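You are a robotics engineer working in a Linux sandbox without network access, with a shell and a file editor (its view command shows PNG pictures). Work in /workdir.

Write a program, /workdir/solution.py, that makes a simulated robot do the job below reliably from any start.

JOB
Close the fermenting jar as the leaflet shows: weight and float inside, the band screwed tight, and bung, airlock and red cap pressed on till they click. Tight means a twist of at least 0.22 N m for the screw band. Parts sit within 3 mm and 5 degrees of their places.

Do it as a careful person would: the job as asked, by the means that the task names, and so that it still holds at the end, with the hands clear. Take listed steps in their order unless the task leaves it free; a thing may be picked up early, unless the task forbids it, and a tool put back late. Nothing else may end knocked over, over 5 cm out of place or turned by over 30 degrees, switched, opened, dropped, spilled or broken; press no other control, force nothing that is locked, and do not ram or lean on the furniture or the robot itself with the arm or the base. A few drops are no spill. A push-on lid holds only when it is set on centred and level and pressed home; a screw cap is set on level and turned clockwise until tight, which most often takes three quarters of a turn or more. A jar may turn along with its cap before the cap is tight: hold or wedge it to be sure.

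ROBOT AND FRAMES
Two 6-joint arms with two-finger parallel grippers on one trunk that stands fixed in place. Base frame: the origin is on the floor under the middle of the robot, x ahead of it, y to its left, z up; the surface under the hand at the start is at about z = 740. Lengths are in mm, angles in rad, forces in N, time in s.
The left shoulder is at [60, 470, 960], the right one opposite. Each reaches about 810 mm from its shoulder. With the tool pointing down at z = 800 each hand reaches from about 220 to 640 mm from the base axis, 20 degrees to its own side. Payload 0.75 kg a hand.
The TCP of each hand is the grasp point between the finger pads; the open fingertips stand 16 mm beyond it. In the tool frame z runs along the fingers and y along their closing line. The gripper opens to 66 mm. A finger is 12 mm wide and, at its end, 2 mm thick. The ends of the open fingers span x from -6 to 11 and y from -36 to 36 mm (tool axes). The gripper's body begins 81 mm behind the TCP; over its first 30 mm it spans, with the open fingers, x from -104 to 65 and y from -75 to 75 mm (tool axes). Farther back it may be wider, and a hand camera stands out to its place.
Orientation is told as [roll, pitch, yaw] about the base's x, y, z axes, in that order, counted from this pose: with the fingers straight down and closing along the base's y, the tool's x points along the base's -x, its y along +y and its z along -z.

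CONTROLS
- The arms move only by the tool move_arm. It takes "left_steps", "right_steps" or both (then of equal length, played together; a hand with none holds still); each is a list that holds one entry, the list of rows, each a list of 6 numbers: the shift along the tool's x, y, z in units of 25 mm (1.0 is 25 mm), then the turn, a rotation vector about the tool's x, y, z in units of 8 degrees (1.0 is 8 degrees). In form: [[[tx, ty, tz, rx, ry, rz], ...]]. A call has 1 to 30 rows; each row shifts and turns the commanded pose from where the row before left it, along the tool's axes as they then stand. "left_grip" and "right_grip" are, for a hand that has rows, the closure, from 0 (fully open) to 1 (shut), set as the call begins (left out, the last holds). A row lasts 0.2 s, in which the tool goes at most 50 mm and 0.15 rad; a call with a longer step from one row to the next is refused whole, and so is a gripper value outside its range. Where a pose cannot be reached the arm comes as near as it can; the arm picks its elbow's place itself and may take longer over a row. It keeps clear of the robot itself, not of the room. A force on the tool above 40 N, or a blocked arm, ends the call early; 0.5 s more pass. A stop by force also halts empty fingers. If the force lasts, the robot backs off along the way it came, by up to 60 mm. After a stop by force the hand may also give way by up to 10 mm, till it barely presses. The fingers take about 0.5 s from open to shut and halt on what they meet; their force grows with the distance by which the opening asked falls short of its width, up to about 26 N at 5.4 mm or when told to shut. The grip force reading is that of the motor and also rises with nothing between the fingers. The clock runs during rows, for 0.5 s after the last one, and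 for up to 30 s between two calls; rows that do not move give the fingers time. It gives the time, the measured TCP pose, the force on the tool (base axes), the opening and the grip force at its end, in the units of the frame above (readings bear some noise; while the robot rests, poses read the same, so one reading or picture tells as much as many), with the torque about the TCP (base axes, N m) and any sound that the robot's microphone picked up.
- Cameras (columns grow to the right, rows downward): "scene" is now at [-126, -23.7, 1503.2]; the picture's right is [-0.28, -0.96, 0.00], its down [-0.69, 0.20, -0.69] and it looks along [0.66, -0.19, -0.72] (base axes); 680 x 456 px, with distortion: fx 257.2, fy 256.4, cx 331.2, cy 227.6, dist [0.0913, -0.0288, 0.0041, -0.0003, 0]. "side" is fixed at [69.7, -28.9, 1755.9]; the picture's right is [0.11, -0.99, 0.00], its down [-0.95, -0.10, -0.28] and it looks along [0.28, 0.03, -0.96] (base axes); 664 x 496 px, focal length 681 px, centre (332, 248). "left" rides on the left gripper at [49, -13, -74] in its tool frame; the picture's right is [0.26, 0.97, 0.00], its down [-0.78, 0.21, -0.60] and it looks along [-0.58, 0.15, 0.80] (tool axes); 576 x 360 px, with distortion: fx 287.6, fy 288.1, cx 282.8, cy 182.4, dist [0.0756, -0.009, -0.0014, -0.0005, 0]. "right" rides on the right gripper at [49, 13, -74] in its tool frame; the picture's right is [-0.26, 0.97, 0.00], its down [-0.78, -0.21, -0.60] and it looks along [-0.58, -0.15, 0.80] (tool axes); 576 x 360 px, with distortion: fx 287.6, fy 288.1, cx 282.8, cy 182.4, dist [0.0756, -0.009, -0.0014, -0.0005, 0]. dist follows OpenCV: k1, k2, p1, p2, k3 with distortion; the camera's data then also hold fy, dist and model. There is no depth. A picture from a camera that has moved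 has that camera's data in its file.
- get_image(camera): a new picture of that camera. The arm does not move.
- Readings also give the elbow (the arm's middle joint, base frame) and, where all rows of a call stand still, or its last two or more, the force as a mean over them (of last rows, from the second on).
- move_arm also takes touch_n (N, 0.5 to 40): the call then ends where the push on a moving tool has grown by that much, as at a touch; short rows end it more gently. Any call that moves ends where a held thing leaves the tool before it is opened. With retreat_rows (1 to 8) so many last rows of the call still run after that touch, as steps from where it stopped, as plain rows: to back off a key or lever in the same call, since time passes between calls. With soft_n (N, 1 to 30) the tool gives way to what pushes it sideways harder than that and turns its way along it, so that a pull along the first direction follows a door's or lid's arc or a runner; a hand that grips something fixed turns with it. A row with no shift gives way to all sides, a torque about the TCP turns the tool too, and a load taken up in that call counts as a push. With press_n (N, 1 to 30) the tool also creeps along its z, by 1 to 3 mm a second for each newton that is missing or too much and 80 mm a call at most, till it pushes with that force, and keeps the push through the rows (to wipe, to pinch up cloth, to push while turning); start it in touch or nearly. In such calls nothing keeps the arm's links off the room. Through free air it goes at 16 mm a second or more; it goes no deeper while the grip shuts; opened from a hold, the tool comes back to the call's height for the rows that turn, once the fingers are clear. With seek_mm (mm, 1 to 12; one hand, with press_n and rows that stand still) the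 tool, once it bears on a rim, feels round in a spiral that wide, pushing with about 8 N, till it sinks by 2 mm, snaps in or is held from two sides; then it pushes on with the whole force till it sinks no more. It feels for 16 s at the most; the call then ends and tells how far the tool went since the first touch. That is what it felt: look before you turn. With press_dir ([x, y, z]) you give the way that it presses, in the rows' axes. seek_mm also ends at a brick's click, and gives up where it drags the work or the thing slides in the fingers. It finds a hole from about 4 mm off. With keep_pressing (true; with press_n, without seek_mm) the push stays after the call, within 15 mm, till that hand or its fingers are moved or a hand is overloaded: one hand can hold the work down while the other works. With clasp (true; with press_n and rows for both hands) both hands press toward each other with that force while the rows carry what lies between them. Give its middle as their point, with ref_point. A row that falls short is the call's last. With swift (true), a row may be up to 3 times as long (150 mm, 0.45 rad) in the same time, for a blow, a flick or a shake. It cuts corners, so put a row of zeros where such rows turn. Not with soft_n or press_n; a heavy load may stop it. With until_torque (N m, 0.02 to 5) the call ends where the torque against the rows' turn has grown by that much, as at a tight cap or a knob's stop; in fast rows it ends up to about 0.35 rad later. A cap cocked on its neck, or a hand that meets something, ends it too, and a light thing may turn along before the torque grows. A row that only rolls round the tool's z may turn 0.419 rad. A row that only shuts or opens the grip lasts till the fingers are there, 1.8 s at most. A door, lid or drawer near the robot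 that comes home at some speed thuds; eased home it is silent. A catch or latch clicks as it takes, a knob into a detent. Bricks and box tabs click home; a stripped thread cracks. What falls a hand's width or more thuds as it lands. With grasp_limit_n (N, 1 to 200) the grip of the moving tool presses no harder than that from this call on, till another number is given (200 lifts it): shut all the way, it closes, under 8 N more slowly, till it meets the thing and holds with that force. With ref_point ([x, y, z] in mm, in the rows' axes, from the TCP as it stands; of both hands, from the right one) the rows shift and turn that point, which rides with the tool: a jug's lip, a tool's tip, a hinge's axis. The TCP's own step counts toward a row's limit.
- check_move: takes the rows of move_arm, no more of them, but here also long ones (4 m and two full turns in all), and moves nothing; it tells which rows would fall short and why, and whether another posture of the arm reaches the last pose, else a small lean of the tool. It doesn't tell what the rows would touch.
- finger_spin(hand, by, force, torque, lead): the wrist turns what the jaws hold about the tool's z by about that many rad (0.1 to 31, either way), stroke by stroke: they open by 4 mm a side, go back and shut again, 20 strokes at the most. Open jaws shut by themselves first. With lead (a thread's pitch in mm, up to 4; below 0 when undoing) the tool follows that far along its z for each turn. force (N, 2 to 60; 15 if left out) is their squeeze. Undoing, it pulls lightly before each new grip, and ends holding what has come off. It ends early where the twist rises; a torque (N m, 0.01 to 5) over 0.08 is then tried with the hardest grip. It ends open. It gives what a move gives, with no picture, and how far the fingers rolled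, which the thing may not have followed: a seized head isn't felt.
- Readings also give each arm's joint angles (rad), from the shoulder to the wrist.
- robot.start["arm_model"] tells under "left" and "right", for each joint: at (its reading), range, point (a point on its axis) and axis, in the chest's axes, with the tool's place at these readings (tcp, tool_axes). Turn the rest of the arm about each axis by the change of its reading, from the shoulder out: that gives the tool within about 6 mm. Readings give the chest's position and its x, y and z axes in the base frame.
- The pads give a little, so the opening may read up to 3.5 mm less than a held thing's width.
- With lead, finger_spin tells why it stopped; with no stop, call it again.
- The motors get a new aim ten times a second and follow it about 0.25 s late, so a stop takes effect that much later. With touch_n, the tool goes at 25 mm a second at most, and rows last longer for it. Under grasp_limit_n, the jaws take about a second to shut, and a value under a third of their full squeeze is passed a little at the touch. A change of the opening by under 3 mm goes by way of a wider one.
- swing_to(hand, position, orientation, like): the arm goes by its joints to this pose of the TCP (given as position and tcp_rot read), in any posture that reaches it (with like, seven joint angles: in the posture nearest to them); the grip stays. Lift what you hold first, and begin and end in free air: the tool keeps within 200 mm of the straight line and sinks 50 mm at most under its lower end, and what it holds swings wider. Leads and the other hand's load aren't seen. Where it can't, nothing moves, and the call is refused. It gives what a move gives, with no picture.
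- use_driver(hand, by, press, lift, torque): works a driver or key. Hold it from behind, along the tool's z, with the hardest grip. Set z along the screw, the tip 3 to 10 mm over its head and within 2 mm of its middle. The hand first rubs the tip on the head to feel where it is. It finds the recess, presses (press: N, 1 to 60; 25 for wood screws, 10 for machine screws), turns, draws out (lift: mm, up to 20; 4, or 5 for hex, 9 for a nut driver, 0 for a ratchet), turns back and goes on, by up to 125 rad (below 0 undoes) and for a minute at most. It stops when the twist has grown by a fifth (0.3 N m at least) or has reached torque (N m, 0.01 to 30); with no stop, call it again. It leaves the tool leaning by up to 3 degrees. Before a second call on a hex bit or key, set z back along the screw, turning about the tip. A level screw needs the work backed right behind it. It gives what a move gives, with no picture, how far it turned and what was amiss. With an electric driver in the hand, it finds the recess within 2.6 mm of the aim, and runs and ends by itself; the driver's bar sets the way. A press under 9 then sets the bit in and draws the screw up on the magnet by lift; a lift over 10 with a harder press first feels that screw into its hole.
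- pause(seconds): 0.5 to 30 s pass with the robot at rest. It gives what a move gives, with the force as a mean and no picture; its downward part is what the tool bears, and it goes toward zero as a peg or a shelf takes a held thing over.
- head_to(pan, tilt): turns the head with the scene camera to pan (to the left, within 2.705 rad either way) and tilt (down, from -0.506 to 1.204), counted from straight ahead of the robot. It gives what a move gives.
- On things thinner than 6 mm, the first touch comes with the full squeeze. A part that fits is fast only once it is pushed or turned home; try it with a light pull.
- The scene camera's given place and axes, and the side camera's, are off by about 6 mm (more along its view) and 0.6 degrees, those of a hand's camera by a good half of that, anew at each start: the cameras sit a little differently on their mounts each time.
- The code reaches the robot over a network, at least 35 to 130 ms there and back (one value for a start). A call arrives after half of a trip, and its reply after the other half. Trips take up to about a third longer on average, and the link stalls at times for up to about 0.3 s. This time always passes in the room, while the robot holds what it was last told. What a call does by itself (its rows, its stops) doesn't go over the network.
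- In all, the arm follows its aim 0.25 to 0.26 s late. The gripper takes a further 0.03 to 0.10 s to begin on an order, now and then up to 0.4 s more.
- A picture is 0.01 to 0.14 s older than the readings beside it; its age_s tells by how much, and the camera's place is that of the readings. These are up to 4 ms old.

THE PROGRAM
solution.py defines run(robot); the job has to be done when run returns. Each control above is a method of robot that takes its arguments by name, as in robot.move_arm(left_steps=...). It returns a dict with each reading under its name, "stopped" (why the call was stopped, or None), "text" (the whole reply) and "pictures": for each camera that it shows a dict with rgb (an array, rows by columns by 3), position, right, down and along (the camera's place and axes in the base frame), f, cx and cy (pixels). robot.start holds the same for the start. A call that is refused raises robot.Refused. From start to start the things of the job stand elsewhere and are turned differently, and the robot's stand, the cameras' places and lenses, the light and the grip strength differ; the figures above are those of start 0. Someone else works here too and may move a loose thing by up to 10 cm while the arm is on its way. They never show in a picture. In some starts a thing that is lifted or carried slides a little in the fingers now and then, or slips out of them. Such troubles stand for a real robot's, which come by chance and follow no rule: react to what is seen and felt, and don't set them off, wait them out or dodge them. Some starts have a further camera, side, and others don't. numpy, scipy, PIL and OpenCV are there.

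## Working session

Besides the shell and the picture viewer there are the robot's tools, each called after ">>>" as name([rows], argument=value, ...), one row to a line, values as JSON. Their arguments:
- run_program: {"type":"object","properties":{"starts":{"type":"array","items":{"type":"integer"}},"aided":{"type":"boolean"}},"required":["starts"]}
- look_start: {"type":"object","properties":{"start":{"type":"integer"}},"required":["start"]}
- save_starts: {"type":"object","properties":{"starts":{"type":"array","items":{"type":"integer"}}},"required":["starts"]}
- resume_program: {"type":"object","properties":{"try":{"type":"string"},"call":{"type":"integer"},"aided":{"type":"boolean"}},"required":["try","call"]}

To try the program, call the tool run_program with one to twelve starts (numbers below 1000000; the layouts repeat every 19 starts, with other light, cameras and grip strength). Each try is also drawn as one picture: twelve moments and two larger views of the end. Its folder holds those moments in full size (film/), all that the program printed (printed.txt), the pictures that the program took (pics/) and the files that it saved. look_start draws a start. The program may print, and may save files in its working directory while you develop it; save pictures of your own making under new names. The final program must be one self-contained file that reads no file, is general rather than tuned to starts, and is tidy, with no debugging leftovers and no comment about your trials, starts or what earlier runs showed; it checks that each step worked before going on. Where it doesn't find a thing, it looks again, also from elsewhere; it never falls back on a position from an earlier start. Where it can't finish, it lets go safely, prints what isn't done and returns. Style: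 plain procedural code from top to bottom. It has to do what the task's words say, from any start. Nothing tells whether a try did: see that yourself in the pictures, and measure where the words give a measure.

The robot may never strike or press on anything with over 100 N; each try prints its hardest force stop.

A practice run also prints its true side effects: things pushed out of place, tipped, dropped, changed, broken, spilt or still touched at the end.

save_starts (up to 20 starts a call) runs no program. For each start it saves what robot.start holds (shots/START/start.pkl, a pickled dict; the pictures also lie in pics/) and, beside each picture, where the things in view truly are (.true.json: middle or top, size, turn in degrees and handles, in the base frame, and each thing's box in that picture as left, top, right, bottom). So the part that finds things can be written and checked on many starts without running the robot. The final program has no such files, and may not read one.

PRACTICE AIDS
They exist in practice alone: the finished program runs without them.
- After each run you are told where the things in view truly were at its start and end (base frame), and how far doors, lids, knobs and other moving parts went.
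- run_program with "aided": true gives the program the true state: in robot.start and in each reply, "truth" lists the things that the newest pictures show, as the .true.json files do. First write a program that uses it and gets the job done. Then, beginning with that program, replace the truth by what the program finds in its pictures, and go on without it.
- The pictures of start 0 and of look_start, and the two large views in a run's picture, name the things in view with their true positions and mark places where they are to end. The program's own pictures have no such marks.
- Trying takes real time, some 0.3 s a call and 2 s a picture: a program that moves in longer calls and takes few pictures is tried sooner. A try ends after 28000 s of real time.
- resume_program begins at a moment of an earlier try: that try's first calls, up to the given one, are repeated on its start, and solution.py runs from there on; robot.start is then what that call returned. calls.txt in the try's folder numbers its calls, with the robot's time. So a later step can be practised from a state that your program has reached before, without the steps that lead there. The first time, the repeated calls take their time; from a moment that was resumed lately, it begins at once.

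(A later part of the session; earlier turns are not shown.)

```bash
cd /workdir && cat src/60_plan.py src/70_look.py
```

```text
# ---------------------------------------------------------------- choosing hands and the jar's place

def level(name):
    """Height of a seated part's foot over the jar's foot."""
    if name == "jar":
        return 0.0
    return level(SEAT[name][0]) + SEAT[name][1] - THREAD_TRAVEL * (name == "band" and "screwing" in done)


def fitted():
    return [name for name in ORDER if name in done]


def loose():
    return [name for name in ORDER if name not in done]


def stack(without=None):
    """The jar and the parts on it, as they ought to stand."""
    foot = at_height(things["jar"]["foot"], TABLE_Z)
    return [body("jar", foot, slack=(0.5, 0.5, 0.003))] + [
        body(name, foot + level(name) * UP, slack=(SEAT[name][3], 0.7, SEAT[name][4]))
        for name in fitted() if name != without]


def stack_top(names):
    return TABLE_Z + max([JAR_HEIGHT] + [level(name) + size(name)[1] for name in names])


def spare_reach(hand, places, z, lean):
    """How far the arm is from being too straight or too folded with its fingertips there."""
    length = WRIST + TIP[2]
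    wrist = np.hypot(apart(places, SHOULDER[hand]) - length * np.sin(lean), z + length * np.cos(lean) - SHOULDER[hand][2])
    return np.minimum(590 - wrist, wrist - 175)


def hand_points(hand, name, tip, lean, roll=0.0):
    """Points of the gripper's body, then of its fingers, as it takes that thing with its fingertips there."""
    flanks = np.vstack([np.linspace(*finger_corners(GRASP[name][2], 1, length)[[4, 7]], 3) for length in np.arange(0, 2.1, 0.4)])
    place, axes = forward(hand, inverse(hand, tip, lean, roll))
    return place + np.vstack([HAND] + [flanks * [1, across, 1] for across in np.linspace(-1, 1, 5)]) @ axes.T


def room(points, places, radius, top):
    """The gap between the hand's points and upright cylinders standing at those places."""
    return np.maximum(apart(np.asarray(places)[..., None, :], points) - radius, points[:, 2] - top).min(axis=-1)


def comfort(gap):
    """The worth of a gap: little more beyond 20 mm, and far less when it is about to close."""
    return np.minimum(gap, 20) + 15 + 4 * np.minimum(gap - 3, 0)


def neighbours(name, points):
    """The gap between those points and each other loose part."""
    bulks = {other: bulk(things[other]) for other in loose() if other != name}
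    return {other: room(points, top, radius, top[2]) for other, (top, radius) in bulks.items()}


def ease_at(hand, name, tip, lean, roll=0.0):
    """The least of the spare reach and of the room round the hand while it holds that thing there.
    The far side of the table, where the leaflet stands, is left alone."""
    points = hand_points(hand, name, tip, lean, roll)
    gaps = [(points[:, 2] - ground(points))[:len(HAND)].min() - 10, max(tip[0] + 110, 540) - points[:, 0].max()]
    return comfort(min(spare_reach(hand, tip, tip[2] + 50, lean) - 10, *gaps, *neighbours(name, points).values()))


def grasp_point(part):
    return part["foot"] + (GRASP[part["name"]][0] + 3) * part["axis"]


def ways(part, places):
    """How easily each hand, lean and roll brings the part to a jar at each of those places.
    A toppled part that the hand could not hold upright must be laid down anew, and even that has a limit."""
    name, tip, ease = part["name"], grasp_point(part), {}
    top = stack_top(ORDER[:ORDER.index(name)])
    for hand in SIDE:
        for rank, lean in enumerate(TOPPLED_LEANS if toppled(part) else STEEP_LEANS if name == "weight" else LEANS):
            x, y, z = part["axis"] @ forward(hand, inverse(hand, tip, lean))[1]
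            roll, erect = float(np.clip(np.arctan2(-y, -x), -2.9, 2.9)), np.arctan2(np.hypot(x, y), -z)
            at_jar = np.minimum(spare_reach(hand, places, top + GRASP[name][0] + 20, min(erect, FLATTEST_LEAN)) - 10,
                                room(hand_points(hand, name, tip, lean, roll), places, JAR_RADIUS, top) - 5 + 99 * on_jar(part))
            cost = (1.5 * rank + 30 * abs(np.sin(lean) * np.sin(roll)) + 35 * (erect > FLATTEST_LEAN) + 200 * (erect > 2.5)
                    + 8 * missed_grasps.count((name, hand, lean)))
            ease[hand, lean, roll] = np.minimum(ease_at(hand, name, tip, lean, roll), comfort(at_jar)) - cost
    return ease


def best_way(name):
    ease = ways(things[name], things["jar"]["foot"])
    return max(ease, key=ease.get)


def in_the_way(name):
    """A taller part that leaves the fingers no room to take this one, or None."""
    hand, lean, roll = best_way(name)
    gaps = neighbours(name, hand_points(hand, name, grasp_point(things[name]), lean, roll))
    return next((other for other in gaps if gaps[other] < 2 and bulk(things[other])[0][2] > bulk(things[name])[0][2]), None)


def screwing_ease(hand, places):
    return np.minimum(spare_reach(hand, places, TABLE_Z + JAR_HEIGHT + 25, 0.0), 40)


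def hurdle(places, gap, without=None):
    """Height of the loose parts that stand within that gap of those places."""
    bulks = [bulk(things[name]) for name in loose() if name != without]
    return np.max([0 * places[..., 0]] + [(top[2] - TABLE_Z) * (apart(places, top) < radius + gap) for top, radius in bulks], axis=0)


def jar_hurdle(places, gap):
    return np.maximum(hurdle(places, JAR_RADIUS + gap + 10), BOARD[2] * (beyond_board(places) < JAR_RADIUS + gap))


def work_area(step, margin):
    """Places from the board to the jar, and so on the table, with a margin to either side."""
    jar, middle = things["jar"]["foot"][:2], board["pose"][:2]
    corners = np.array([jar + [0, 60 + margin], middle - [60, margin], middle + [60 + margin / 2, 300]])
    places = GRID[::step, ::step].reshape(-1, 2)
    return places[((places > corners.min(axis=0)) & (places < corners.max(axis=0))).all(axis=1)]


def free_spot(hand):
    """Foot, lean and roll with which the hand puts its part down so that it is easily picked up again."""
    name, erect, jar = held(hand), upright(hand, 0)[0], things["jar"]["foot"]
    attitudes = [(erect, 0.0)] if erect < 1 else [(erect - np.pi / 2, 0.0), (np.pi / 2 - erect, np.copysign(2.9, attitude(hand)[1]))]
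    places = work_area(5, 110)
    places = places[(np.abs(beyond_board(places)) > 38) & (apart(places, jar) > 90) & (hurdle(places, 50, name) == 0)]
    choices = [(-np.inf, things[name]["foot"], *attitudes[0])]
    for spot in np.c_[places, ground(places)] if name != "jar" else ():
        for lean, roll in attitudes:
            part = resting(name, spot, forward(hand, inverse(hand, spot, lean, roll))[1] @ arms[hand]["load"]["axis"])
            points = hand_points(hand, name, grasp_point(part), lean, roll)
            ease = min(ease_at(hand, name, grasp_point(part), lean, roll), max(ways(part, jar).values()) + 8,
                       comfort(room(points, jar, JAR_RADIUS, stack_top(fitted())) - 5))
            choices.append((ease - 0.02 * apart(spot, board["pose"]), part["foot"], lean, roll))
    return max(choices, key=lambda choice: choice[0])[1:]


def best_place():
    """Where the jar should stand for the remaining steps, and the hand and lean that take it there.
    Once it holds parts, it is moved only for a good reason."""
    jar, places = things["jar"]["foot"], work_area(2, 0)
    places = np.vstack([jar[:2], places[(jar_hurdle(places, 14) == 0) & (apart(places, jar) > 25)]])
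    lifts = jar_hurdle(np.linspace(jar[:2], places, 20), 8).max(axis=0)
    eases = [np.max(list(ways(things[name], places).values()), axis=0) for name in loose()]
    if "screwing" not in done:
        eases.append(np.maximum(*[screwing_ease(hand, places) for hand in SIDE]))
    merit = np.min(eases, axis=0) + 0.3 * np.mean(eases, axis=0) - 0.04 * apart(places, jar) - 0.08 * lifts
    choices = [(merit[0] + (30 if fitted() else 8), jar, None, None)]
    for k in np.argsort(-merit[1:])[:100] + 1:
        for hand in SIDE:
            for lean in (0.8,) if "airlock" in done else (0.5, 0.65, 0.8):
                ease = min(ease_at(hand, "jar", at_height(end, TABLE_Z + GRASP["jar"][0]), lean) for end in (jar, places[k]))
                cost = 2 * max(20 - ease, 0) + lean + apart(jar, SHOULDER[hand]) / 1000
                choices.append((merit[k] - cost, at_height(places[k], jar[2]), hand, lean))
    return max(choices, key=lambda choice: choice[0])[1:]



# ---------------------------------------------------------------- getting about and looking

def ahead(hand, point):
    return unit((point - SHOULDER[hand]) * [1, 1, 0])


def within_reach(hand, point, lean, roll=0.0, ref=TIP):
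    """The point, drawn back toward the shoulder as far as need be."""
    nearer = [point - back * ahead(hand, point) for back in range(0, 300, 5)]
    return next((each for each in nearer if reaches(hand, each, lean, roll, ref, bend=0.4)), point)


def travel(hand, point, lean, roll=0.0, ref=TIP, **options):
    """Bring the tool's lowest point ref there, by way of a height at which it clears the things.
    Large leads mean that the motors' aim has drifted, so it is set anew."""
    if (np.abs(arms[hand]["lead"].mean(axis=0)) > 0.7 * LEAD_RANGE).any():
        arms[hand]["lead"] *= 0
        swing(hand, planar(hand, where(hand), TIP))
    here, old = where(hand, ref), attitude(hand)
    near_jar = "jar" in lost or apart(np.linspace(here, point, 20), things["jar"]["foot"]).min() < 170
    height = stack_top(fitted()) + 30 if near_jar else TABLE_Z + 125
    if apart(here, point) > 50 or abs(roll - old[1]) > 0.6:
        if here[2] < height - 12:
            move(hand, within_reach(hand, at_height(here, height), *old, ref), *old, ref, step=30)
        if point[2] < height - 12:
            move(hand, within_reach(hand, at_height(point, height), lean, roll, ref), lean, roll, ref, step=40, **options)
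    move(hand, within_reach(hand, point, lean, roll, ref), lean, roll, ref, step=30, **options)


def rise(hand, by, **options):
    """Lift straight up, the first bit of the way without the elbow."""
    target = where(hand) + by * UP
    nudge(hand, min(by, 25) * UP, **options)
    if where(hand)[2] < target[2] - 8:
        move(hand, within_reach(hand, target, *attitude(hand)), *attitude(hand), **options)


def park(hand):
    if np.linalg.norm(where(hand) - park_place(hand)) > 30:
        travel(hand, park_place(hand), 0.2)


def watch(hand, distance=170, also=()):
    """Set the hand beside the jar so that its camera sees the parts on it."""
    point = at_height(things["jar"]["foot"], stack_top([*fitted(), *also]) + 30)
    point -= distance * ahead(hand, point)
    if np.linalg.norm(where(hand) - point) > 20:
        travel(hand, point, 0.5, opening=FULL_OPENING)


def make_way(hand, point):
    """Park the other arm if it is near the way on which this hand goes there."""
    way = np.linspace(SHOULDER[hand], point + 40 * ahead(hand, point), 30)
    if apart(way[:, None], np.linspace(SHOULDER[OTHER[hand]], where(OTHER[hand]), 30)).min() < 200:
        park(OTHER[hand])


def gaze(hand, target, lean, roll, height):
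    """Views of the target with the fingertips at that height: one, or none if it is out of reach."""
    camera = arms[hand]["mount"]["place"]
    sight = np.array([-0.38, -0.1 * SIDE[hand], 0.92])
    for each in sorted(np.arange(-0.4, 0.95, 0.05), key=lambda other: abs(other - lean)):
        upward = (about(1, -each) @ DOWN @ about(2, roll))[2]
        ref = camera + sight * (target[2] - height - upward @ (camera - TIP)) / (upward @ sight)
        place, axes = forward(hand, inverse(hand, target, each, roll, ref))
        tip = place + axes @ TIP
        if reaches(hand, target, each, roll, ref) and 170 < tip[0] < 470 and apart(tip, SHOULDER[hand]) > 270:
            travel(hand, tip, each, roll, opening=None if held(hand) else FULL_OPENING)
            return [look(hand)]
    return []


def get_bearings():
    """Calibrate both arms on the board, and find the things in the same pictures."""
    for hand in SIDE:
        swing(hand, inverse(hand, park_place(hand), 0.2))
    find_board()
    views = []
    for hand, side in SIDE.items():
        for lean, roll, height in ((0.45, 1.3, 960), (0.0, 0.8, 1000), (0.25, 0.1, 930),
                                   (0.6, -0.3, 930), (0.35, -1.3, 990), (-0.1, -0.6, 950)):
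            views += gaze(hand, at_height(board["pose"], TABLE_Z + BOARD[2]), lean, side * roll, height)
        park(hand)
    if not calibrate(views):
        raise RuntimeError("the arms could not be calibrated on the board")
    survey([locate_view(view) for view in views])


def survey(views):
    """Find the lost things: in these views, then round where they last were, then all over the table."""
    targets = [things[name]["foot"] + [*shift, 0] for name in lost if name in things for shift in NEARBY]
    targets += [at_height(board["pose"], TABLE_Z + 40) + [*shift, 0] for shift in ALL_OVER]
    for target in [None, *targets]:
        for hand in SIDE if target is not None else ():
            park(OTHER[hand])
            views = views + gaze(hand, target, 0.2, 0.0, max(stack_top(fitted()) + 50, 960))
        for name in list(lost) if views else ():
            if part := find(views, name):
                things[name] = part
                lost.remove(name)
        if not lost:
            return
    raise RuntimeError(f"not found: {', '.join(lost)}")


def lose(name):
    """Note that a thing has to be looked for, and give up what was being done."""
    if name not in lost:
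        lost.append(name)
    raise RuntimeError(f"the {name} is not where it should be")


def load(hand):
    """The part in the hand, where the readings put it."""
    place, axes = pose(hand)
    held = arms[hand]["load"]
    tilt = {"bung": 0.005, "cap": 0.007, "airlock": 0.06}.get(held["name"], 0.02)
    return body(held["name"], place + axes @ held["foot"], axes @ held["axis"], (3.0, 3.0, tilt))


def keep_load(hand, part):
    place, axes = pose(hand)
    arms[hand]["load"] = body(part["name"], (part["foot"] - place) @ axes, part["axis"] @ axes)


def observe(hand, guesses=()):
    """Measure the jar with its parts, and a further part for which there are guesses, with both
    hands' cameras. This also refines the small gap between the two arms' calibrations."""
    views = [look(hand), look(OTHER[hand])]
    views[1]["place"] = views[1]["place"] + SIDE[hand] * link["gap"]
    known = search(views, stack(guesses and guesses[0]["name"]), 16, 4, guesses[:1])
    shift = at_height(known[0]["foot"] - things["jar"]["foot"], 0) * (not held(hand))
    extra = ranked(views, [dict(guess, foot=guess["foot"] + shift) for guess in guesses], 7, 7, known)[:1]
    parts = fit(views, known + extra, len(known))
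    if max(part["match"] for part in parts[:len(known)]) < 0.4:
        lose("jar")
    things["jar"] = parts[0]
    link["gap"] = link["gap"] + 0.7 * SIDE[hand] * views[1]["drift"]
    return {part["name"]: part for part in parts}
```

```bash
cd /workdir && cat src/50_parts.py; cat dev/wrap.py; cat mk.sh
```

```text
# ---------------------------------------------------------------- finding and measuring the parts

def body(name, foot, axis=UP, slack=(5.0, 1.5, 0.005)):
    """A part's supposed pose. The slack tells how far it may be off sideways, upward and in tilt."""
    return {"name": name, "foot": np.array(foot, float), "axis": np.array(axis, float), "slack": slack}


def size(name):
    """Radius and height."""
    return np.max(PROFILE[name], axis=0)


def girth(name):
    """The heights between which the part is widest."""
    levels = [z for r, z in PROFILE[name] if r > size(name)[0] - 3]
    return min(levels), max(levels)


def toppled(part):
    return part["axis"][2] < 0.8


def on_jar(part):
    return part["foot"][2] > TABLE_Z + 90


def bulk(part):
    """The top's middle and the radius of an upright cylinder that holds the part."""
    radius, height = (JAR_RADIUS, JAR_HEIGHT) if part["name"] == "jar" else size(part["name"])
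    slant = np.hypot(*part["axis"][:2])
    middle = part["foot"] + height / 2 * part["axis"]
    return middle + (height / 2 * abs(part["axis"][2]) + radius * slant) * UP, max(radius, height / 2 * slant)


def hides(part, points, eye):
    """Which points the part hides from the eye."""
    rays = points[:, None] + unit(eye - points)[:, None] * np.arange(1.5, 90, 1.2)[:, None] - part["foot"]
    z = rays @ part["axis"]
    r = np.sqrt(np.maximum((rays * rays).sum(axis=-1) - z * z, 0)) + 0.1
    profile = PROFILE[part["name"]]
    inside = np.zeros(r.shape, bool)
    for (r0, z0), (r1, z1) in zip(profile, profile[1:] + profile[:1]):
        if z0 != z1:
            inside ^= ((z0 > z) != (z1 > z)) & (r < r0 + (z - z0) * (r1 - r0) / (z1 - z0))
    return inside.any(axis=1)


def outline(part, eye, others=()):
    """Points, tangents and outward directions along the edges of the part that the eye sees."""
    height = (eye - part["foot"]) @ part["axis"]
    toward = eye - part["foot"] - height * part["axis"]
    distance = np.linalg.norm(toward)
    frame = np.array([unit(toward), np.cross(part["axis"], unit(toward)), part["axis"]])
    corners = np.array(PROFILE[part["name"]], float)
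    sides = np.roll(corners, -1, axis=0) - corners
    normals = unit(sides[:, ::-1] * [1, -1])
    lines = []
    for k, (r, z) in enumerate(corners):
        for angle in np.linspace(0, 2 * np.pi, int(2.5 * r), endpoint=False):
            facing = normals[[k - 1, k]] @ [distance * np.cos(angle) - r, height - z] > 0
            if facing.sum() == 1 or (facing.all() and part["name"] not in GLASSY and normals[k - 1] @ normals[k] < 0.5):
                lines.append((angle, (r, 0, z), (0, 1, 0), np.insert(normals[k - 1] + normals[k], 1, 0)))
        if sides[k, 1] > 4 and sides[k, 0] == 0 and r < 0.9 * distance:
            lines += [(sense * np.arccos(r / distance), (r, 0, level), UP, (1, 0, 0))
                      for sense in (1, -1) for level in np.arange(z + 1.5, z + sides[k, 1] - 1, 2.0)]
    turns = turn(np.outer([line[0] for line in lines], UP))
    points, tangents, outward = np.einsum("nij,nkj->kni", turns, np.array([line[1:] for line in lines])) @ frame
    points = points + part["foot"]
    solids = [part] + [other for other in others if other["name"] not in (part["name"], "airlock")]
    seen = ~np.any([hides(solid, points, eye) for solid in solids], axis=0) & (points[:, 2] > ground(points) - 5)
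    return points[seen], tangents[seen], outward[seen]


def drawn(view, part, others=()):
    """The part's outline as far as the picture shows it: points, pixels and normals."""
    points, tangents, outward = outline(part, view["place"], others)
    pixels, normals = trace(view, points, tangents, outward)
    seen = sample(view["free"], pixels) > 0.9
    return points[seen], pixels[seen], normals[seen]


def plate(view, name):
    """The image in which a part's edges are sought."""
    return GLASSY[name] * tint(view, COLOUR[name]) if name in GLASSY else view["image"]


def likeness(view, part, reach, others=()):
    """How well the part's outline fits the picture when it is shifted by up to reach pixels."""
    points, tangents, outward = outline(part, view["place"], others)
    pixels, normals = trace(view, points, tangents, outward)
    if part["name"] in GLASSY:
        slope = -np.dstack(np.gradient(cv2.GaussianBlur(plate(view, part["name"]), (0, 0), 1.2))[::-1])
        field = slope / np.hypot(np.linalg.norm(slope, axis=-1, keepdims=True), 2.0)
    else:
        field, normals = view["grain"], doubled(normals)
    field = np.pad(field * view["free"][..., None], ((2 * reach + 1,) * 2, (2 * reach + 1,) * 2, (0, 0)))
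    total = np.zeros((2 * reach + 1, 2 * reach + 1), np.float32)
    corners = np.clip(np.round(pixels).astype(int) + reach + 1, 0, np.array(field.shape[1::-1]) - len(total))
    for (x, y), normal in zip(corners, normals):
        total += field[y:y + len(total), x:x + len(total)] @ normal
    return total / (len(points) + 10)


def search(views, parts, span, rise=0.0, others=()):
    """The parts shifted together to where they fit the views best, within span sideways and rise upward."""
    across, upward = np.arange(-span, span + 0.1, 0.5), np.arange(-rise, rise + 0.1, 0.5)
    shifts = np.stack(np.meshgrid(across, across, upward), axis=-1)
    score = -0.1 * (np.linalg.norm(shifts, axis=-1) / span) ** 2
    for view in views:
        for part in parts:
            if len(drawn(view, part, [*parts, *others])[0]) > 15:
                middle = part["foot"] + size(part["name"])[1] / 2 * part["axis"]
                moves = project(view, middle + shifts) - project(view, middle)
                reach = int(min(np.abs(moves).max(), 100)) + 2
                fits = likeness(view, part, reach, [*parts, *others])
                score = score + sample(fits + cv2.dilate(fits, None), moves + reach)
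    return [dict(part, foot=part["foot"] + shifts.reshape(-1, 3)[score.argmax()], score=score.max()) for part in parts]


def ranked(views, guesses, span, rise=0.0, others=()):
    """Several guesses at one part, each shifted to where it fits, the best first."""
    found = [search(views, [guess], span, rise, others)[0] for guess in guesses]
    return sorted(found, key=lambda part: -part["score"])


def fit(views, parts, joined=0):
    """Fit parts to the edges in the views; so many first parts may also shift as one. The first
    camera counts as exact, the others may be a little off. Each part gets its share of matched edges."""
    parts, given, views = [dict(part) for part in parts], views, [dict(view) for view in views]
    slacks = [np.repeat([*part["slack"], 0.2], [2, 1, 2, 1]) for part in parts]
    spread = np.r_[np.ravel(slacks), np.zeros(3), np.full(3 * len(views) - 3, 2.0)]
    together = np.zeros((len(spread), 3))
    together[:6 * joined] = np.tile(np.eye(6, 3) * [5, 5, 1.5], (joined, 1))
    basis = np.c_[np.diag(spread), together]
    total = np.zeros(basis.shape[1])
    for reach in (4, 3, 2.5, 2):
        rows, misses, weights, owners = [np.zeros((0, len(spread)))], [], [], []
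        for i, view in enumerate(views):
            for j, part in enumerate(parts):
                points, pixels, normals = drawn(view, part, parts)
                if len(points) < 8:
                    continue
                found, weight = edges(plate(view, part["name"]), pixels, normals, reach)
                slope = np.array([((project(view, points + 0.1 * step) - pixels) * normals).sum(axis=1) * 10
                                  for step in np.eye(3)]).T
                row = np.zeros((len(points), len(spread)))
                row[:, 6 * j:6 * j + 6] = np.c_[slope, np.cross(points - part["foot"], slope)]
                row[:, 6 * len(parts) + 3 * i:][:, :3] = -slope
                rows.append(row)
                misses += list(((found - pixels) * normals).sum(axis=1))
                weights += list(weight)
                owners += [j] * len(points)
        rows, misses, weights, owners = np.vstack(rows) @ basis, np.array(misses), np.array(weights), np.array(owners)
        left = 0.3 * misses
        for _ in range(6):
            trust = weights / (1 + (4 * left / reach) ** 2) / EDGE_DOUBT
            step = np.linalg.solve((rows.T * trust) @ rows + np.eye(len(total)), (rows.T * trust) @ misses - total)
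            left = misses - rows @ step
        total += step
        part_changes, view_changes = np.split(basis @ step, [6 * len(parts)])
        matched = np.minimum(2 * weights, 1) * (np.abs(left) < 1)
        for j, (part, change) in enumerate(zip(parts, part_changes.reshape(-1, 6))):
            part.update(foot=part["foot"] + change[:3], axis=turn(change[3:]) @ part["axis"],
                        match=matched[owners == j].sum() / ((owners == j).sum() + 10))
        for view, change in zip(views, view_changes.reshape(-1, 3)):
            view["place"] = view["place"] + change
    for old, new in zip(given, views):
        old["drift"] = new["place"] - old["place"]
    return parts


def candidates(views, name, lying, count):
    """The spots where the views agree that something of the part's colour and size rests, with their scores."""
    radius = size(name)[0]
    low, high = (radius, radius) if lying else girth(name)
    spots = np.dstack([GRID, ground(GRID)]).astype(np.float32)
    total, sightings = 0.0, 1.0
    for view in views:
        away = unit((spots - view["place"]) * [1, 1, 0])
        across = np.cross(UP, away)
        rims = [(-away, low, -1), (away, high, 1), (across, (low + high) / 2, 0), (-across, (low + high) / 2, 0)]
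        colour, contrasts, seen = np.maximum(tint(view, COLOUR[name]), -0.2), [], 1.0
        for outward, z, rise in rims:
            inner, outer = (project(view, spots + (radius + gap) * outward + (z + gap * rise) * UP)
                            for gap in ((-5, 16) if lying else (-3, 5)))
            contrasts.append(sample(colour, inner) - sample(colour, outer))
            seen = seen * sample(view["free"], inner) * sample(view["free"], outer)
        total, sightings = total + seen * np.sort(contrasts, axis=0)[:3].mean(axis=0), sightings + seen
    score, found = total / sightings, []
    for _ in range(count):
        found.append((spots.reshape(-1, 3)[score.argmax()], score.max()))
        score[apart(GRID, found[-1][0]) < 25] = -9
    return [(spot, colour) for spot, colour in found if colour > 0.12]


def resting(name, spot, axis):
    """The part at that spot of the table or the board: upright, lying or upside down."""
    radius, height = size(name)
    if abs(axis[2]) > 0.7:
        return body(name, spot + height * (axis[2] < 0) * UP, axis)
    return body(name, spot + radius * UP - np.mean(girth(name)) * axis, axis, (5.0, 1.5, 0.02))


def postures(name, spot, lying):
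    """The ways in which the part may stand at that spot, or those in which it may rest there toppled."""
    if lying:
        axes = [about(2, k * np.pi / 8)[0] for k in range(16)] + [-UP] * (name == "bung")
        return [resting(name, spot, axis) for axis in axes]
    in_hole = name in ("bung", "airlock") and spot[2] > TABLE_Z
    return [body(name, spot - depth * UP) for depth in (0, STEM)[:1 + in_hole]]


def recognise(views, guesses):
    """The best of several guesses at one part, fitted to the views."""
    return max((fit(views, [part])[0] for part in ranked(views, guesses, 12)[:3]), key=lambda part: part["match"])


def find(views, name):
    """The part where the views show it, or None. One that was seen before may be there still, or have toppled."""
    found = [dict(recognise(views, [things[name]]), colour=0.2)] if name in things else []
    for lying in (False, True)[:1 + (name in things and name in SLENDER)]:
        found += [dict(recognise(views, postures(name, spot, lying)), colour=colour)
                  for spot, colour in candidates(views, name, lying, 5 - 2 * lying)]
    least = 0.3 if name == "airlock" else 0.55
    found = [part for part in found if part["match"] > least + max(0.28 - part["colour"], 0)]
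    return max(found, key=lambda part: part["match"] + part["colour"], default=None)




# ======================= dev wrapper
import pickle, time, traceback, faulthandler
T0=time.time();LIMIT=3000;_WD=open('watchdog.txt','w')
def _dog():
    faulthandler.dump_traceback_later(240,exit=True,file=_WD)
    if time.time()-T0>LIMIT: raise SystemExit('dev time limit')
np.set_printoptions(precision=1,suppress=True,linewidth=200)
REC=[];TRUTH={};DRV=[]
def log(*a):
    with open('log.txt','a') as f: _print(*a,file=f)
def _note(r):
    for t in r.get('truth') or []:
        if t['name'].split()[0] in('fermenting','pickling','airlock','screw','rubber'): TRUTH[t['name'].split()[-1]]=t
    if r.get('heard'): log('   >>>',r['heard'])
    if r.get('stopped'): log('   STOPPED',r['stopped'])
    ex=[l for l in r['text'].split('\n') if not l.startswith(('left_','right_','chest','head','clock','heard')) and 'pictures' not in r]
    if ex and 'left_position' in r: log('   TEXT',ex)
    return r
class _R:
    def __init__(s,r): s.r=r;s.start=r.start;s.Refused=r.Refused;s.n=0;_note(r.start)
    def __getattr__(s,k):
        def f(**a):
            _dog();s.n+=1;r=_note(getattr(s.r,k)(**a))
            if k=='get_image':
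                c=a['camera'];REC.append(dict(n=s.n,cam=c,tag=TAG[-1],pic={k:v for k,v in r['pictures'][c].items() if k!='rgb'},last={k:v for k,v in link['reply'].items() if k not in('pictures','text','truth')},truth=dict(TRUTH),state=pickle.loads(pickle.dumps((arms,board,things,done)))))
            return r
        return f
TAG=['']
_drive=drive
def drive(hand,path,*a,**k):
    q0=joints(hand);L=arms[hand]['lead'].copy();_drive(hand,path,*a,**k);DRV.append((hand,q0,np.array(path)[1:][-2:],L,joints(hand),k,TAG[-1]))
HT=dict(jar=135,weight=26,lid=18,band=18,bung=24,airlock=76,float=41,cap=12)
def tfoot(n): t=TRUTH[n];return np.array([*t['centre'][:2],t['foot_top_z'][0]])
def clock(): return '%.0f'%link['reply']['clock']
def _short(x):
    if isinstance(x,dict): return x.get('name','{}')
    if isinstance(x,(tuple,list)): return '('+' '.join(_short(y) for y in x[:4])+')'
    if isinstance(x,(float,np.floating)): return '%.2f'%x
    return str(x)
def _trace(name,enter=False):
    f=globals().get(name)
    if f is None: return
    def g(*a,**k):
        if enter: TAG.append(name+' '+' '.join(x for x in a if isinstance(x,str)));log(clock(),'#%d'%link['robot'].n,name,*map(_short,a))
        n0=link['robot'].n
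        try: r=f(*a,**k)
        finally:
            if enter: TAG.pop()
        if not enter: log('     ',name,*[_short(x) for x in a if not isinstance(x,np.ndarray)],'->',_short(r),'[%d]'%(link['robot'].n-n0),*([reading(a[0],'wrist_force')] if name in('lower','twist') else []),*(['M%.2f'%(reading(a[0],'wrist_torque')@pose(a[0])[1][:,0])] if name=='twist' else []))
        return r
    globals()[name]=g
for _n in 'survey arrange_jar do_step inspect pick bring_over is_seated touch_band set_down let_go take_stock press_bung press_top insert'.split(): _trace(_n,True)
for _n in 'lower settle grip twist best_place'.split(): _trace(_n)
_observe=observe
def observe(hand,extra=(),*a,**k):
    P=_observe(hand,extra,*a,**k);n=list(P)[-1];s=SEAT[n][0] if n in SEAT else n
    o='   obs#%d '%link['robot'].n+' '.join('%s%.0f'%(m[:2],p['match']*100) for m,p in P.items())
    mid=lambda m:P[m]['foot']+P[m]['axis']*HT[m]/2*[1,1,0]
    o+=f" {n}-{s} {mid(n)-mid(s)} tilt {np.degrees(P[n]['axis'][:2])}"
    if n in TRUTH and s in TRUTH: o+=f" TRUE {tfoot(n)-tfoot(s)} tilt {TRUTH[n]['tilt']} abs err {mid(s)-tfoot(s)}"
    log(o);return P
_find=find
def _say(p,n): return 'None' if not p else f"{p['foot']} ax {np.round(p['axis'],2).tolist()} m {p['match']:.2f} c {p.get('colour',0):.2f} mid {p['foot']+HT[n]/2*p['axis']}"
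def _tr(n): return f"TRUE {TRUTH[n]['centre']} t{TRUTH[n]['tilt']}" if n in TRUTH else ''
def find(views,name):
    k=name in things;p=_find(views,name)
    if k or not p: log('   find',name,_say(p,name),_tr(name))
    return p
_inspect=inspect
def inspect(hand,name,*a):
    _inspect(hand,name,*a);log('   saw',_say(things[name],name),_tr(name))
_print=print
def print(*a): _print(*a);log('PRINT',*a)
_run=run
def run(robot):
    _dog()
    try: _run(_R(robot))
    except BaseException: log(traceback.format_exc())
    finally: log('END',clock(),'real %.0f'%(time.time()-T0));faulthandler.cancel_dump_traceback_later();pickle.dump((REC,DRV),open('rec.pkl','wb'))
def picture(c): return link['robot'].get_image(camera=c)['pictures'][c]
#!/bin/bash
cd /workdir; cat src/*.py "$@" > solution.py; python3 -c "import ast;ast.parse(open('solution.py').read())"; grep -n "^ *while " solution.py; wc -l solution.py
```

```bash
cd /workdir && ./mk.sh dev/wrap.py && time timeout 500 python3 dev/dry.py 0 5 17 2>&1 | tail -30
```

```text
1624 solution.py
0 ['cap'] 219 367
5 ['cap'] 227 379
17 ['cap'] 260 430
real	0m9.155s
user	0m9.201s
sys	0m0.140s
```

```bash
cd /workdir && grep -n -E "PRINT|Trace|Error|END" /tmp/dry/log.txt | head -20; grep -E "press_top|set_down" /tmp/dry/log.txt | head
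```

```text
467:END 431 real 3
208 #128 set_down right
266 #164 press_top bung
321 #199 press_top airlock
412 #251 press_top cap
```

>>> run_program(starts=[207,199,208,194,192,219,209,214,216,217,226,221], aided=true)

```text
start 207: the program ran to its end; ended at 726 s after 494 calls; force stops 0; side effects: none; picture: runs/047_start207/film.png
truly, at the start (base frame, mm): fermenting jar middle [408.0, 171.0, 807.0], turned -108.0 degrees; pickling weight middle [360.0, -33.0, 771.0], turned -101.0 degrees; airlock lid middle [438.0, -48.0, 767.0], turned -101.0 degrees; airlock float middle [344.0, -91.0, 779.0], turned -101.0 degrees; screw band middle [418.0, -131.0, 767.0], turned -101.0 degrees; rubber bung middle [439.0, 58.0, 752.0], turned -165.0 degrees; airlock middle [385.0, 45.0, 778.0], turned -65.0 degrees; airlock cap middle [328.0, -203.0, 764.0], turned -101.0 degrees; airlock parts board middle [383.0, -124.0, 749.0], turned -101.0 degrees; fermenting jar leaflet middle [657.0, 163.0, 873.0], turned -92.0 degrees
truly, at the end (base frame, mm): fermenting jar middle [335.0, 111.0, 807.0], turned -128.0 degrees; pickling weight middle [334.0, 110.0, 852.0], turned -101.0 degrees; airlock lid middle [335.0, 111.0, 878.0], turned -93.0 degrees; airlock float middle [335.0, 110.0, 937.0], turned -88.0 degrees; screw band middle [335.0, 111.0, 871.0], turned 176.0 degrees; rubber bung middle [335.0, 111.0, 887.0], turned -154.0 degrees; airlock middle [335.0, 111.0, 925.0], turned -58.0 degrees; airlock cap middle [335.0, 112.0, 962.0], turned -80.0 degrees; airlock parts board middle [383.0, -124.0, 749.0], turned -101.0 degrees; shipping label middle [495.0, 770.0, 815.0], turned -90.0 degrees
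Trouble: the cap is not where it should be

start 199: the program ran to its end; ended at 591 s after 400 calls; force stops 0; side effects: none; picture: runs/047_start199/film.png
truly, at the start (base frame, mm): fermenting jar middle [357.0, 11.0, 807.0], turned -113.0 degrees; pickling weight middle [390.0, -125.0, 771.0], turned -90.0 degrees; airlock lid middle [470.0, -125.0, 767.0], turned -90.0 degrees; airlock float middle [385.0, -185.0, 779.0], turned -90.0 degrees; screw band middle [465.0, -210.0, 767.0], turned -90.0 degrees; rubber bung middle [390.0, -235.0, 758.0], turned -90.0 degrees; airlock middle [293.0, -260.0, 778.0], turned 119.0 degrees; airlock cap middle [390.0, -298.0, 764.0], turned -90.0 degrees; airlock parts board middle [430.0, -210.0, 749.0], turned -90.0 degrees; fermenting jar leaflet middle [752.0, 81.0, 873.0], turned -104.0 degrees
truly, at the end (base frame, mm): fermenting jar middle [361.0, 11.0, 807.0], turned -128.0 degrees; pickling weight middle [361.0, 11.0, 852.0], turned -93.0 degrees; airlock lid middle [361.0, 11.0, 878.0], turned -86.0 degrees; airlock float middle [361.0, 9.0, 937.0], turned -74.0 degrees; screw band middle [361.0, 11.0, 871.0], turned 169.0 degrees; rubber bung middle [361.0, 11.0, 887.0], turned -66.0 degrees; airlock middle [361.0, 11.0, 925.0], turned 134.0 degrees; airlock cap middle [361.0, 11.0, 962.0], turned -60.0 degrees; airlock parts board middle [430.0, -210.0, 749.0], turned -90.0 degrees; shipping label middle [545.0, 670.0, 815.0], turned -90.0 degrees; label feeder middle [571.0, 670.0, 777.0], turned -90.0 degrees

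start 208: the program ran to its end; ended at 662 s after 434 calls; force stops 0; side effects: none; picture: runs/047_start208/film.png
truly, at the start (base frame, mm): fermenting jar middle [534.0, 166.0, 807.0], turned -126.0 degrees; pickling weight middle [386.0, -43.0, 771.0], turned -110.0 degrees; airlock lid middle [461.0, -70.0, 767.0], turned -110.0 degrees; airlock float middle [361.0, -98.0, 779.0], turned -110.0 degrees; screw band middle [428.0, -149.0, 767.0], turned -110.0 degrees; rubber bung middle [390.0, 125.0, 752.0], turned 153.0 degrees; airlock middle [570.0, -42.0, 778.0], turned 43.0 degrees; airlock cap middle [327.0, -206.0, 764.0], turned -110.0 degrees; airlock parts board middle [395.0, -137.0, 749.0], turned -110.0 degrees; fermenting jar leaflet middle [760.0, 84.0, 873.0], turned -91.0 degrees
truly, at the end (base frame, mm): fermenting jar middle [467.0, 108.0, 807.0], turned -153.0 degrees; pickling weight middle [468.0, 107.0, 852.0], turned -110.0 degrees; airlock lid middle [467.0, 109.0, 878.0], turned -121.0 degrees; airlock float middle [466.0, 109.0, 937.0], turned -86.0 degrees; screw band middle [467.0, 108.0, 871.0], turned 151.0 degrees; rubber bung middle [467.0, 109.0, 887.0], turned 161.0 degrees; airlock middle [467.0, 109.0, 925.0], turned 60.0 degrees; airlock cap middle [466.0, 109.0, 962.0], turned -103.0 degrees; airlock parts board middle [395.0, -137.0, 749.0], turned -110.0 degrees; shipping label middle [545.0, 720.0, 815.0], turned -90.0 degrees

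start 194: the program ran to its end; ended at 600 s after 422 calls; force stops 0; side effects: none; picture: runs/047_start194/film.png
truly, at the start (base frame, mm): fermenting jar middle [337.0, 65.0, 807.0], turned 28.0 degrees; pickling weight middle [311.0, -224.0, 771.0], turned -82.0 degrees; airlock lid middle [390.0, -212.0, 767.0], turned -82.0 degrees; airlock float middle [314.0, -284.0, 779.0], turned -82.0 degrees; screw band middle [397.0, -297.0, 767.0], turned -82.0 degrees; rubber bung middle [482.0, -122.0, 752.0], turned -21.0 degrees; airlock middle [403.0, -34.0, 778.0], turned -53.0 degrees; airlock cap middle [335.0, -395.0, 764.0], turned -82.0 degrees; airlock parts board middle [362.0, -302.0, 749.0], turned -82.0 degrees
truly, at the end (base frame, mm): fermenting jar middle [340.0, 66.0, 807.0], turned 20.0 degrees; pickling weight middle [341.0, 66.0, 852.0], turned -72.0 degrees; airlock lid middle [341.0, 66.0, 878.0], turned -62.0 degrees; airlock float middle [339.0, 66.0, 937.0], turned -57.0 degrees; screw band middle [340.0, 66.0, 871.0], turned -152.0 degrees; rubber bung middle [341.0, 66.0, 887.0], turned -5.0 degrees; airlock middle [341.0, 66.0, 925.0], turned -43.0 degrees; airlock cap middle [341.0, 67.0, 962.0], turned -42.0 degrees; airlock parts board middle [362.0, -302.0, 749.0], turned -82.0 degrees; shipping label middle [495.0, 620.0, 815.0], turned -90.0 degrees; label feeder middle [521.0, 620.0, 777.0], turned -90.0 degrees

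start 192: the program ran to its end; ended at 701 s after 472 calls; force stops 0; side effects: none; picture: runs/047_start192/film.png
truly, at the start (base frame, mm): fermenting jar middle [481.0, 71.0, 807.0], turned -60.0 degrees; pickling weight middle [331.0, -68.0, 771.0], turned -84.0 degrees; airlock lid middle [411.0, -60.0, 767.0], turned -84.0 degrees; airlock float middle [332.0, -128.0, 779.0], turned -84.0 degrees; screw band middle [414.0, -145.0, 767.0], turned -84.0 degrees; rubber bung middle [380.0, -377.0, 752.0], turned -174.0 degrees; airlock middle [365.0, 135.0, 778.0], turned -109.0 degrees; airlock cap middle [349.0, -240.0, 764.0], turned -84.0 degrees; airlock parts board middle [379.0, -148.0, 749.0], turned -84.0 degrees; fermenting jar leaflet middle [703.0, 247.0, 873.0], turned -103.0 degrees
truly, at the end (base frame, mm): fermenting jar middle [441.0, 83.0, 807.0], turned -96.0 degrees; pickling weight middle [441.0, 83.0, 852.0], turned -101.0 degrees; airlock lid middle [441.0, 83.0, 878.0], turned -110.0 degrees; airlock float middle [441.0, 85.0, 937.0], turned -57.0 degrees; screw band middle [441.0, 83.0, 871.0], turned 145.0 degrees; rubber bung middle [441.0, 83.0, 887.0], turned -137.0 degrees; airlock middle [441.0, 83.0, 925.0], turned -114.0 degrees; airlock cap middle [441.0, 83.0, 962.0], turned -75.0 degrees; airlock parts board middle [379.0, -148.0, 749.0], turned -84.0 degrees; shipping label middle [545.0, 720.0, 815.0], turned -90.0 degrees

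start 219: the program ran to its end; ended at 745 s after 480 calls; force stops 0; side effects: none; picture: runs/047_start219/film.png
truly, at the start (base frame, mm): fermenting jar middle [479.0, 200.0, 807.0], turned -86.0 degrees; pickling weight middle [303.0, -17.0, 771.0], turned -88.0 degrees; airlock lid middle [383.0, -14.0, 767.0], turned -88.0 degrees; airlock float middle [300.0, -77.0, 779.0], turned -88.0 degrees; screw band middle [381.0, -100.0, 767.0], turned -88.0 degrees; rubber bung middle [512.0, -67.0, 752.0], turned -26.0 degrees; airlock middle [518.0, -174.0, 778.0], turned 176.0 degrees; airlock cap middle [309.0, -190.0, 764.0], turned -88.0 degrees; airlock parts board middle [346.0, -101.0, 749.0], turned -88.0 degrees; fermenting jar leaflet middle [698.0, 256.0, 873.0], turned -78.0 degrees
truly, at the end (base frame, mm): fermenting jar middle [351.0, 146.0, 807.0], turned -108.0 degrees; pickling weight middle [352.0, 145.0, 852.0], turned -78.0 degrees; airlock lid middle [351.0, 146.0, 878.0], turned -87.0 degrees; airlock float middle [352.0, 147.0, 937.0], turned -69.0 degrees; screw band middle [351.0, 146.0, 871.0], turned -178.0 degrees; rubber bung middle [351.0, 146.0, 887.0], turned -26.0 degrees; airlock middle [351.0, 146.0, 925.0], turned -154.0 degrees; airlock cap middle [351.0, 146.0, 962.0], turned -71.0 degrees; shipping label middle [495.0, 770.0, 815.0], turned -90.0 degrees
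Trouble: the lid is not where it should be

start 209: the program ran to its end; ended at 610 s after 421 calls; force stops 0; side effects: none; picture: runs/047_start209/film.png
truly, at the start (base frame, mm): fermenting jar middle [335.0, 107.0, 807.0], turned -3.0 degrees; pickling weight middle [290.0, -25.0, 771.0], turned -90.0 degrees; airlock lid middle [370.0, -25.0, 767.0], turned -90.0 degrees; airlock float middle [285.0, -85.0, 779.0], turned -90.0 degrees; screw band middle [365.0, -110.0, 767.0], turned -90.0 degrees; rubber bung middle [288.0, -264.0, 752.0], turned 42.0 degrees; airlock middle [438.0, 141.0, 778.0], turned -114.0 degrees; airlock cap middle [290.0, -198.0, 764.0], turned -90.0 degrees; airlock parts board middle [330.0, -110.0, 749.0], turned -90.0 degrees; fermenting jar leaflet middle [638.0, 130.0, 873.0], turned -93.0 degrees
truly, at the end (base frame, mm): fermenting jar middle [312.0, 79.0, 807.0], turned -14.0 degrees; pickling weight middle [313.0, 80.0, 852.0], turned -95.0 degrees; airlock lid middle [313.0, 79.0, 878.0], turned -89.0 degrees; airlock float middle [313.0, 79.0, 937.0], turned -84.0 degrees; screw band middle [312.0, 79.0, 871.0], turned 165.0 degrees; rubber bung middle [313.0, 79.0, 887.0], turned 65.0 degrees; airlock middle [313.0, 79.0, 925.0], turned -131.0 degrees; airlock cap middle [313.0, 80.0, 962.0], turned -72.0 degrees; shipping label middle [445.0, 770.0, 815.0], turned -90.0 degrees; airlock parts board middle [330.0, -110.0, 749.0], turned -90.0 degrees

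start 214: the program ran to its end; ended at 593 s after 228 calls; force stops 0; side effects: none; picture: runs/047_start214/film.png
truly, at the start (base frame, mm): fermenting jar middle [434.0, 244.0, 807.0], turned 171.0 degrees; pickling weight middle [345.0, -95.0, 771.0], turned -89.0 degrees; airlock lid middle [425.0, -93.0, 767.0], turned -89.0 degrees; airlock float middle [341.0, -155.0, 779.0], turned -89.0 degrees; screw band middle [422.0, -178.0, 767.0], turned -89.0 degrees; rubber bung middle [291.0, -12.0, 752.0], turned -144.0 degrees; airlock middle [436.0, 142.0, 778.0], turned 38.0 degrees; airlock cap middle [349.0, -268.0, 764.0], turned -89.0 degrees; airlock parts board middle [387.0, -179.0, 749.0], turned -89.0 degrees; fermenting jar leaflet middle [667.0, 113.0, 873.0], turned -107.0 degrees
truly, at the end (base frame, mm): fermenting jar middle [301.0, 315.0, 775.0], turned -140.0 degrees; pickling weight middle [345.0, -95.0, 771.0], turned -89.0 degrees; airlock lid middle [425.0, -93.0, 767.0], turned -89.0 degrees; airlock float middle [341.0, -155.0, 779.0], turned -89.0 degrees; screw band middle [422.0, -178.0, 767.0], turned -89.0 degrees; rubber bung middle [291.0, -12.0, 752.0], turned -144.0 degrees; airlock middle [406.0, 158.0, 756.0], turned 43.0 degrees; airlock cap middle [349.0, -268.0, 764.0], turned -89.0 degrees; airlock parts board middle [387.0, -179.0, 749.0], turned -89.0 degrees; shipping label middle [495.0, 720.0, 815.0], turned -90.0 degrees; label feeder middle [521.0, 720.0, 777.0], turned -90.0 degrees
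Trouble: the left arm was stopped on its way
Trouble: the jar is not where it should be
Trouble: not found: jar
Trouble: not found: jar
Trouble: not found: jar
Not done: jar's place, weight, lid, band, screwing, bung, airlock, float, cap

start 216: the program ran to its end; ended at 699 s after 453 calls; force stops 0; side effects: none; picture: runs/047_start216/film.png
truly, at the start (base frame, mm): fermenting jar middle [467.0, 195.0, 807.0], turned 45.0 degrees; pickling weight middle [331.0, 37.0, 771.0], turned -81.0 degrees; airlock lid middle [410.0, 49.0, 767.0], turned -81.0 degrees; airlock float middle [335.0, -23.0, 779.0], turned -81.0 degrees; screw band middle [418.0, -36.0, 767.0], turned -81.0 degrees; rubber bung middle [533.0, 23.0, 752.0], turned -142.0 degrees; airlock middle [559.0, -243.0, 778.0], turned 170.0 degrees; airlock cap middle [357.0, -134.0, 764.0], turned -81.0 degrees; airlock parts board middle [383.0, -41.0, 749.0], turned -81.0 degrees; fermenting jar leaflet middle [680.0, 204.0, 873.0], turned -85.0 degrees
truly, at the end (base frame, mm): fermenting jar middle [334.0, 188.0, 807.0], turned 22.0 degrees; pickling weight middle [335.0, 187.0, 852.0], turned -84.0 degrees; airlock lid middle [334.0, 188.0, 878.0], turned -91.0 degrees; airlock float middle [335.0, 188.0, 937.0], turned -66.0 degrees; screw band middle [334.0, 188.0, 871.0], turned 174.0 degrees; rubber bung middle [334.0, 188.0, 887.0], turned -145.0 degrees; airlock middle [334.0, 188.0, 925.0], turned -147.0 degrees; airlock cap middle [334.0, 188.0, 962.0], turned -62.0 degrees
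Trouble: the jar is not where it should be

start 217: the program ran to its end; ended at 609 s after 404 calls; force stops 0; side effects: none; picture: runs/047_start217/film.png
truly, at the start (base frame, mm): fermenting jar middle [403.0, 103.0, 807.0], turned 56.0 degrees; pickling weight middle [325.0, -20.0, 771.0], turned -91.0 degrees; airlock lid middle [404.0, -22.0, 767.0], turned -91.0 degrees; airlock float middle [318.0, -79.0, 779.0], turned -91.0 degrees; screw band middle [397.0, -106.0, 767.0], turned -91.0 degrees; rubber bung middle [508.0, -113.0, 752.0], turned -28.0 degrees; airlock middle [485.0, -299.0, 778.0], turned 49.0 degrees; airlock cap middle [320.0, -193.0, 764.0], turned -91.0 degrees; airlock parts board middle [362.0, -106.0, 749.0], turned -91.0 degrees; fermenting jar leaflet middle [711.0, 171.0, 873.0], turned -106.0 degrees
truly, at the end (base frame, mm): fermenting jar middle [406.0, 104.0, 807.0], turned 49.0 degrees; pickling weight middle [406.0, 103.0, 852.0], turned -80.0 degrees; airlock lid middle [407.0, 103.0, 878.0], turned -93.0 degrees; airlock float middle [408.0, 104.0, 937.0], turned -73.0 degrees; screw band middle [406.0, 104.0, 871.0], turned 178.0 degrees; rubber bung middle [407.0, 103.0, 887.0], turned -8.0 degrees; airlock middle [407.0, 103.0, 925.0], turned 74.0 degrees; airlock cap middle [407.0, 103.0, 962.0], turned -78.0 degrees; shipping label middle [545.0, 720.0, 815.0], turned -90.0 degrees; airlock parts board middle [362.0, -106.0, 749.0], turned -91.0 degrees

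start 226: the program ran to its end; ended at 757 s after 502 calls; force stops 0; side effects: none; picture: runs/047_start226/film.png
truly, at the start (base frame, mm): fermenting jar middle [408.0, 171.0, 807.0], turned -108.0 degrees; pickling weight middle [360.0, -33.0, 771.0], turned -101.0 degrees; airlock lid middle [438.0, -48.0, 767.0], turned -101.0 degrees; airlock float middle [344.0, -91.0, 779.0], turned -101.0 degrees; screw band middle [418.0, -131.0, 767.0], turned -101.0 degrees; rubber bung middle [439.0, 58.0, 752.0], turned -165.0 degrees; airlock middle [385.0, 45.0, 778.0], turned -65.0 degrees; airlock cap middle [328.0, -203.0, 764.0], turned -101.0 degrees; airlock parts board middle [383.0, -124.0, 749.0], turned -101.0 degrees; fermenting jar leaflet middle [657.0, 163.0, 873.0], turned -92.0 degrees
truly, at the end (base frame, mm): fermenting jar middle [331.0, 61.0, 807.0], turned -138.0 degrees; pickling weight middle [331.0, 61.0, 852.0], turned -111.0 degrees; airlock lid middle [330.0, 61.0, 878.0], turned -104.0 degrees; airlock float middle [330.0, 61.0, 937.0], turned -92.0 degrees; screw band middle [331.0, 61.0, 871.0], turned 168.0 degrees; rubber bung middle [330.0, 61.0, 887.0], turned -28.0 degrees; airlock middle [330.0, 61.0, 925.0], turned -59.0 degrees; airlock cap middle [330.0, 61.0, 962.0], turned -82.0 degrees; airlock parts board middle [383.0, -124.0, 749.0], turned -101.0 degrees; shipping label middle [495.0, 770.0, 815.0], turned -90.0 degrees
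Trouble: the bung has shifted in the fingers
Trouble: the bung is not where it should be

start 221: the program ran to its end; ended at 677 s after 454 calls; force stops 0; side effects: none; picture: runs/047_start221/film.png
truly, at the start (base frame, mm): fermenting jar middle [440.0, 88.0, 807.0], turned 105.0 degrees; pickling weight middle [306.0, -82.0, 771.0], turned -79.0 degrees; airlock lid middle [384.0, -66.0, 767.0], turned -79.0 degrees; airlock float middle [313.0, -142.0, 779.0], turned -79.0 degrees; screw band middle [396.0, -151.0, 767.0], turned -79.0 degrees; rubber bung middle [559.0, -95.0, 752.0], turned 96.0 degrees; airlock middle [569.0, -13.0, 778.0], turned -79.0 degrees; airlock cap middle [340.0, -252.0, 764.0], turned -79.0 degrees; airlock parts board middle [362.0, -158.0, 749.0], turned -79.0 degrees
truly, at the end (base frame, mm): fermenting jar middle [444.0, 88.0, 807.0], turned 95.0 degrees; pickling weight middle [444.0, 88.0, 852.0], turned -66.0 degrees; airlock lid middle [444.0, 88.0, 878.0], turned -76.0 degrees; airlock float middle [444.0, 88.0, 937.0], turned -55.0 degrees; screw band middle [444.0, 88.0, 871.0], turned -173.0 degrees; rubber bung middle [444.0, 88.0, 887.0], turned 86.0 degrees; airlock middle [444.0, 88.0, 925.0], turned -66.0 degrees; airlock cap middle [444.0, 88.0, 962.0], turned -61.0 degrees; airlock parts board middle [362.0, -158.0, 749.0], turned -79.0 degrees; shipping label middle [545.0, 720.0, 815.0], turned -90.0 degrees
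Trouble: the bung is not where it should be
```

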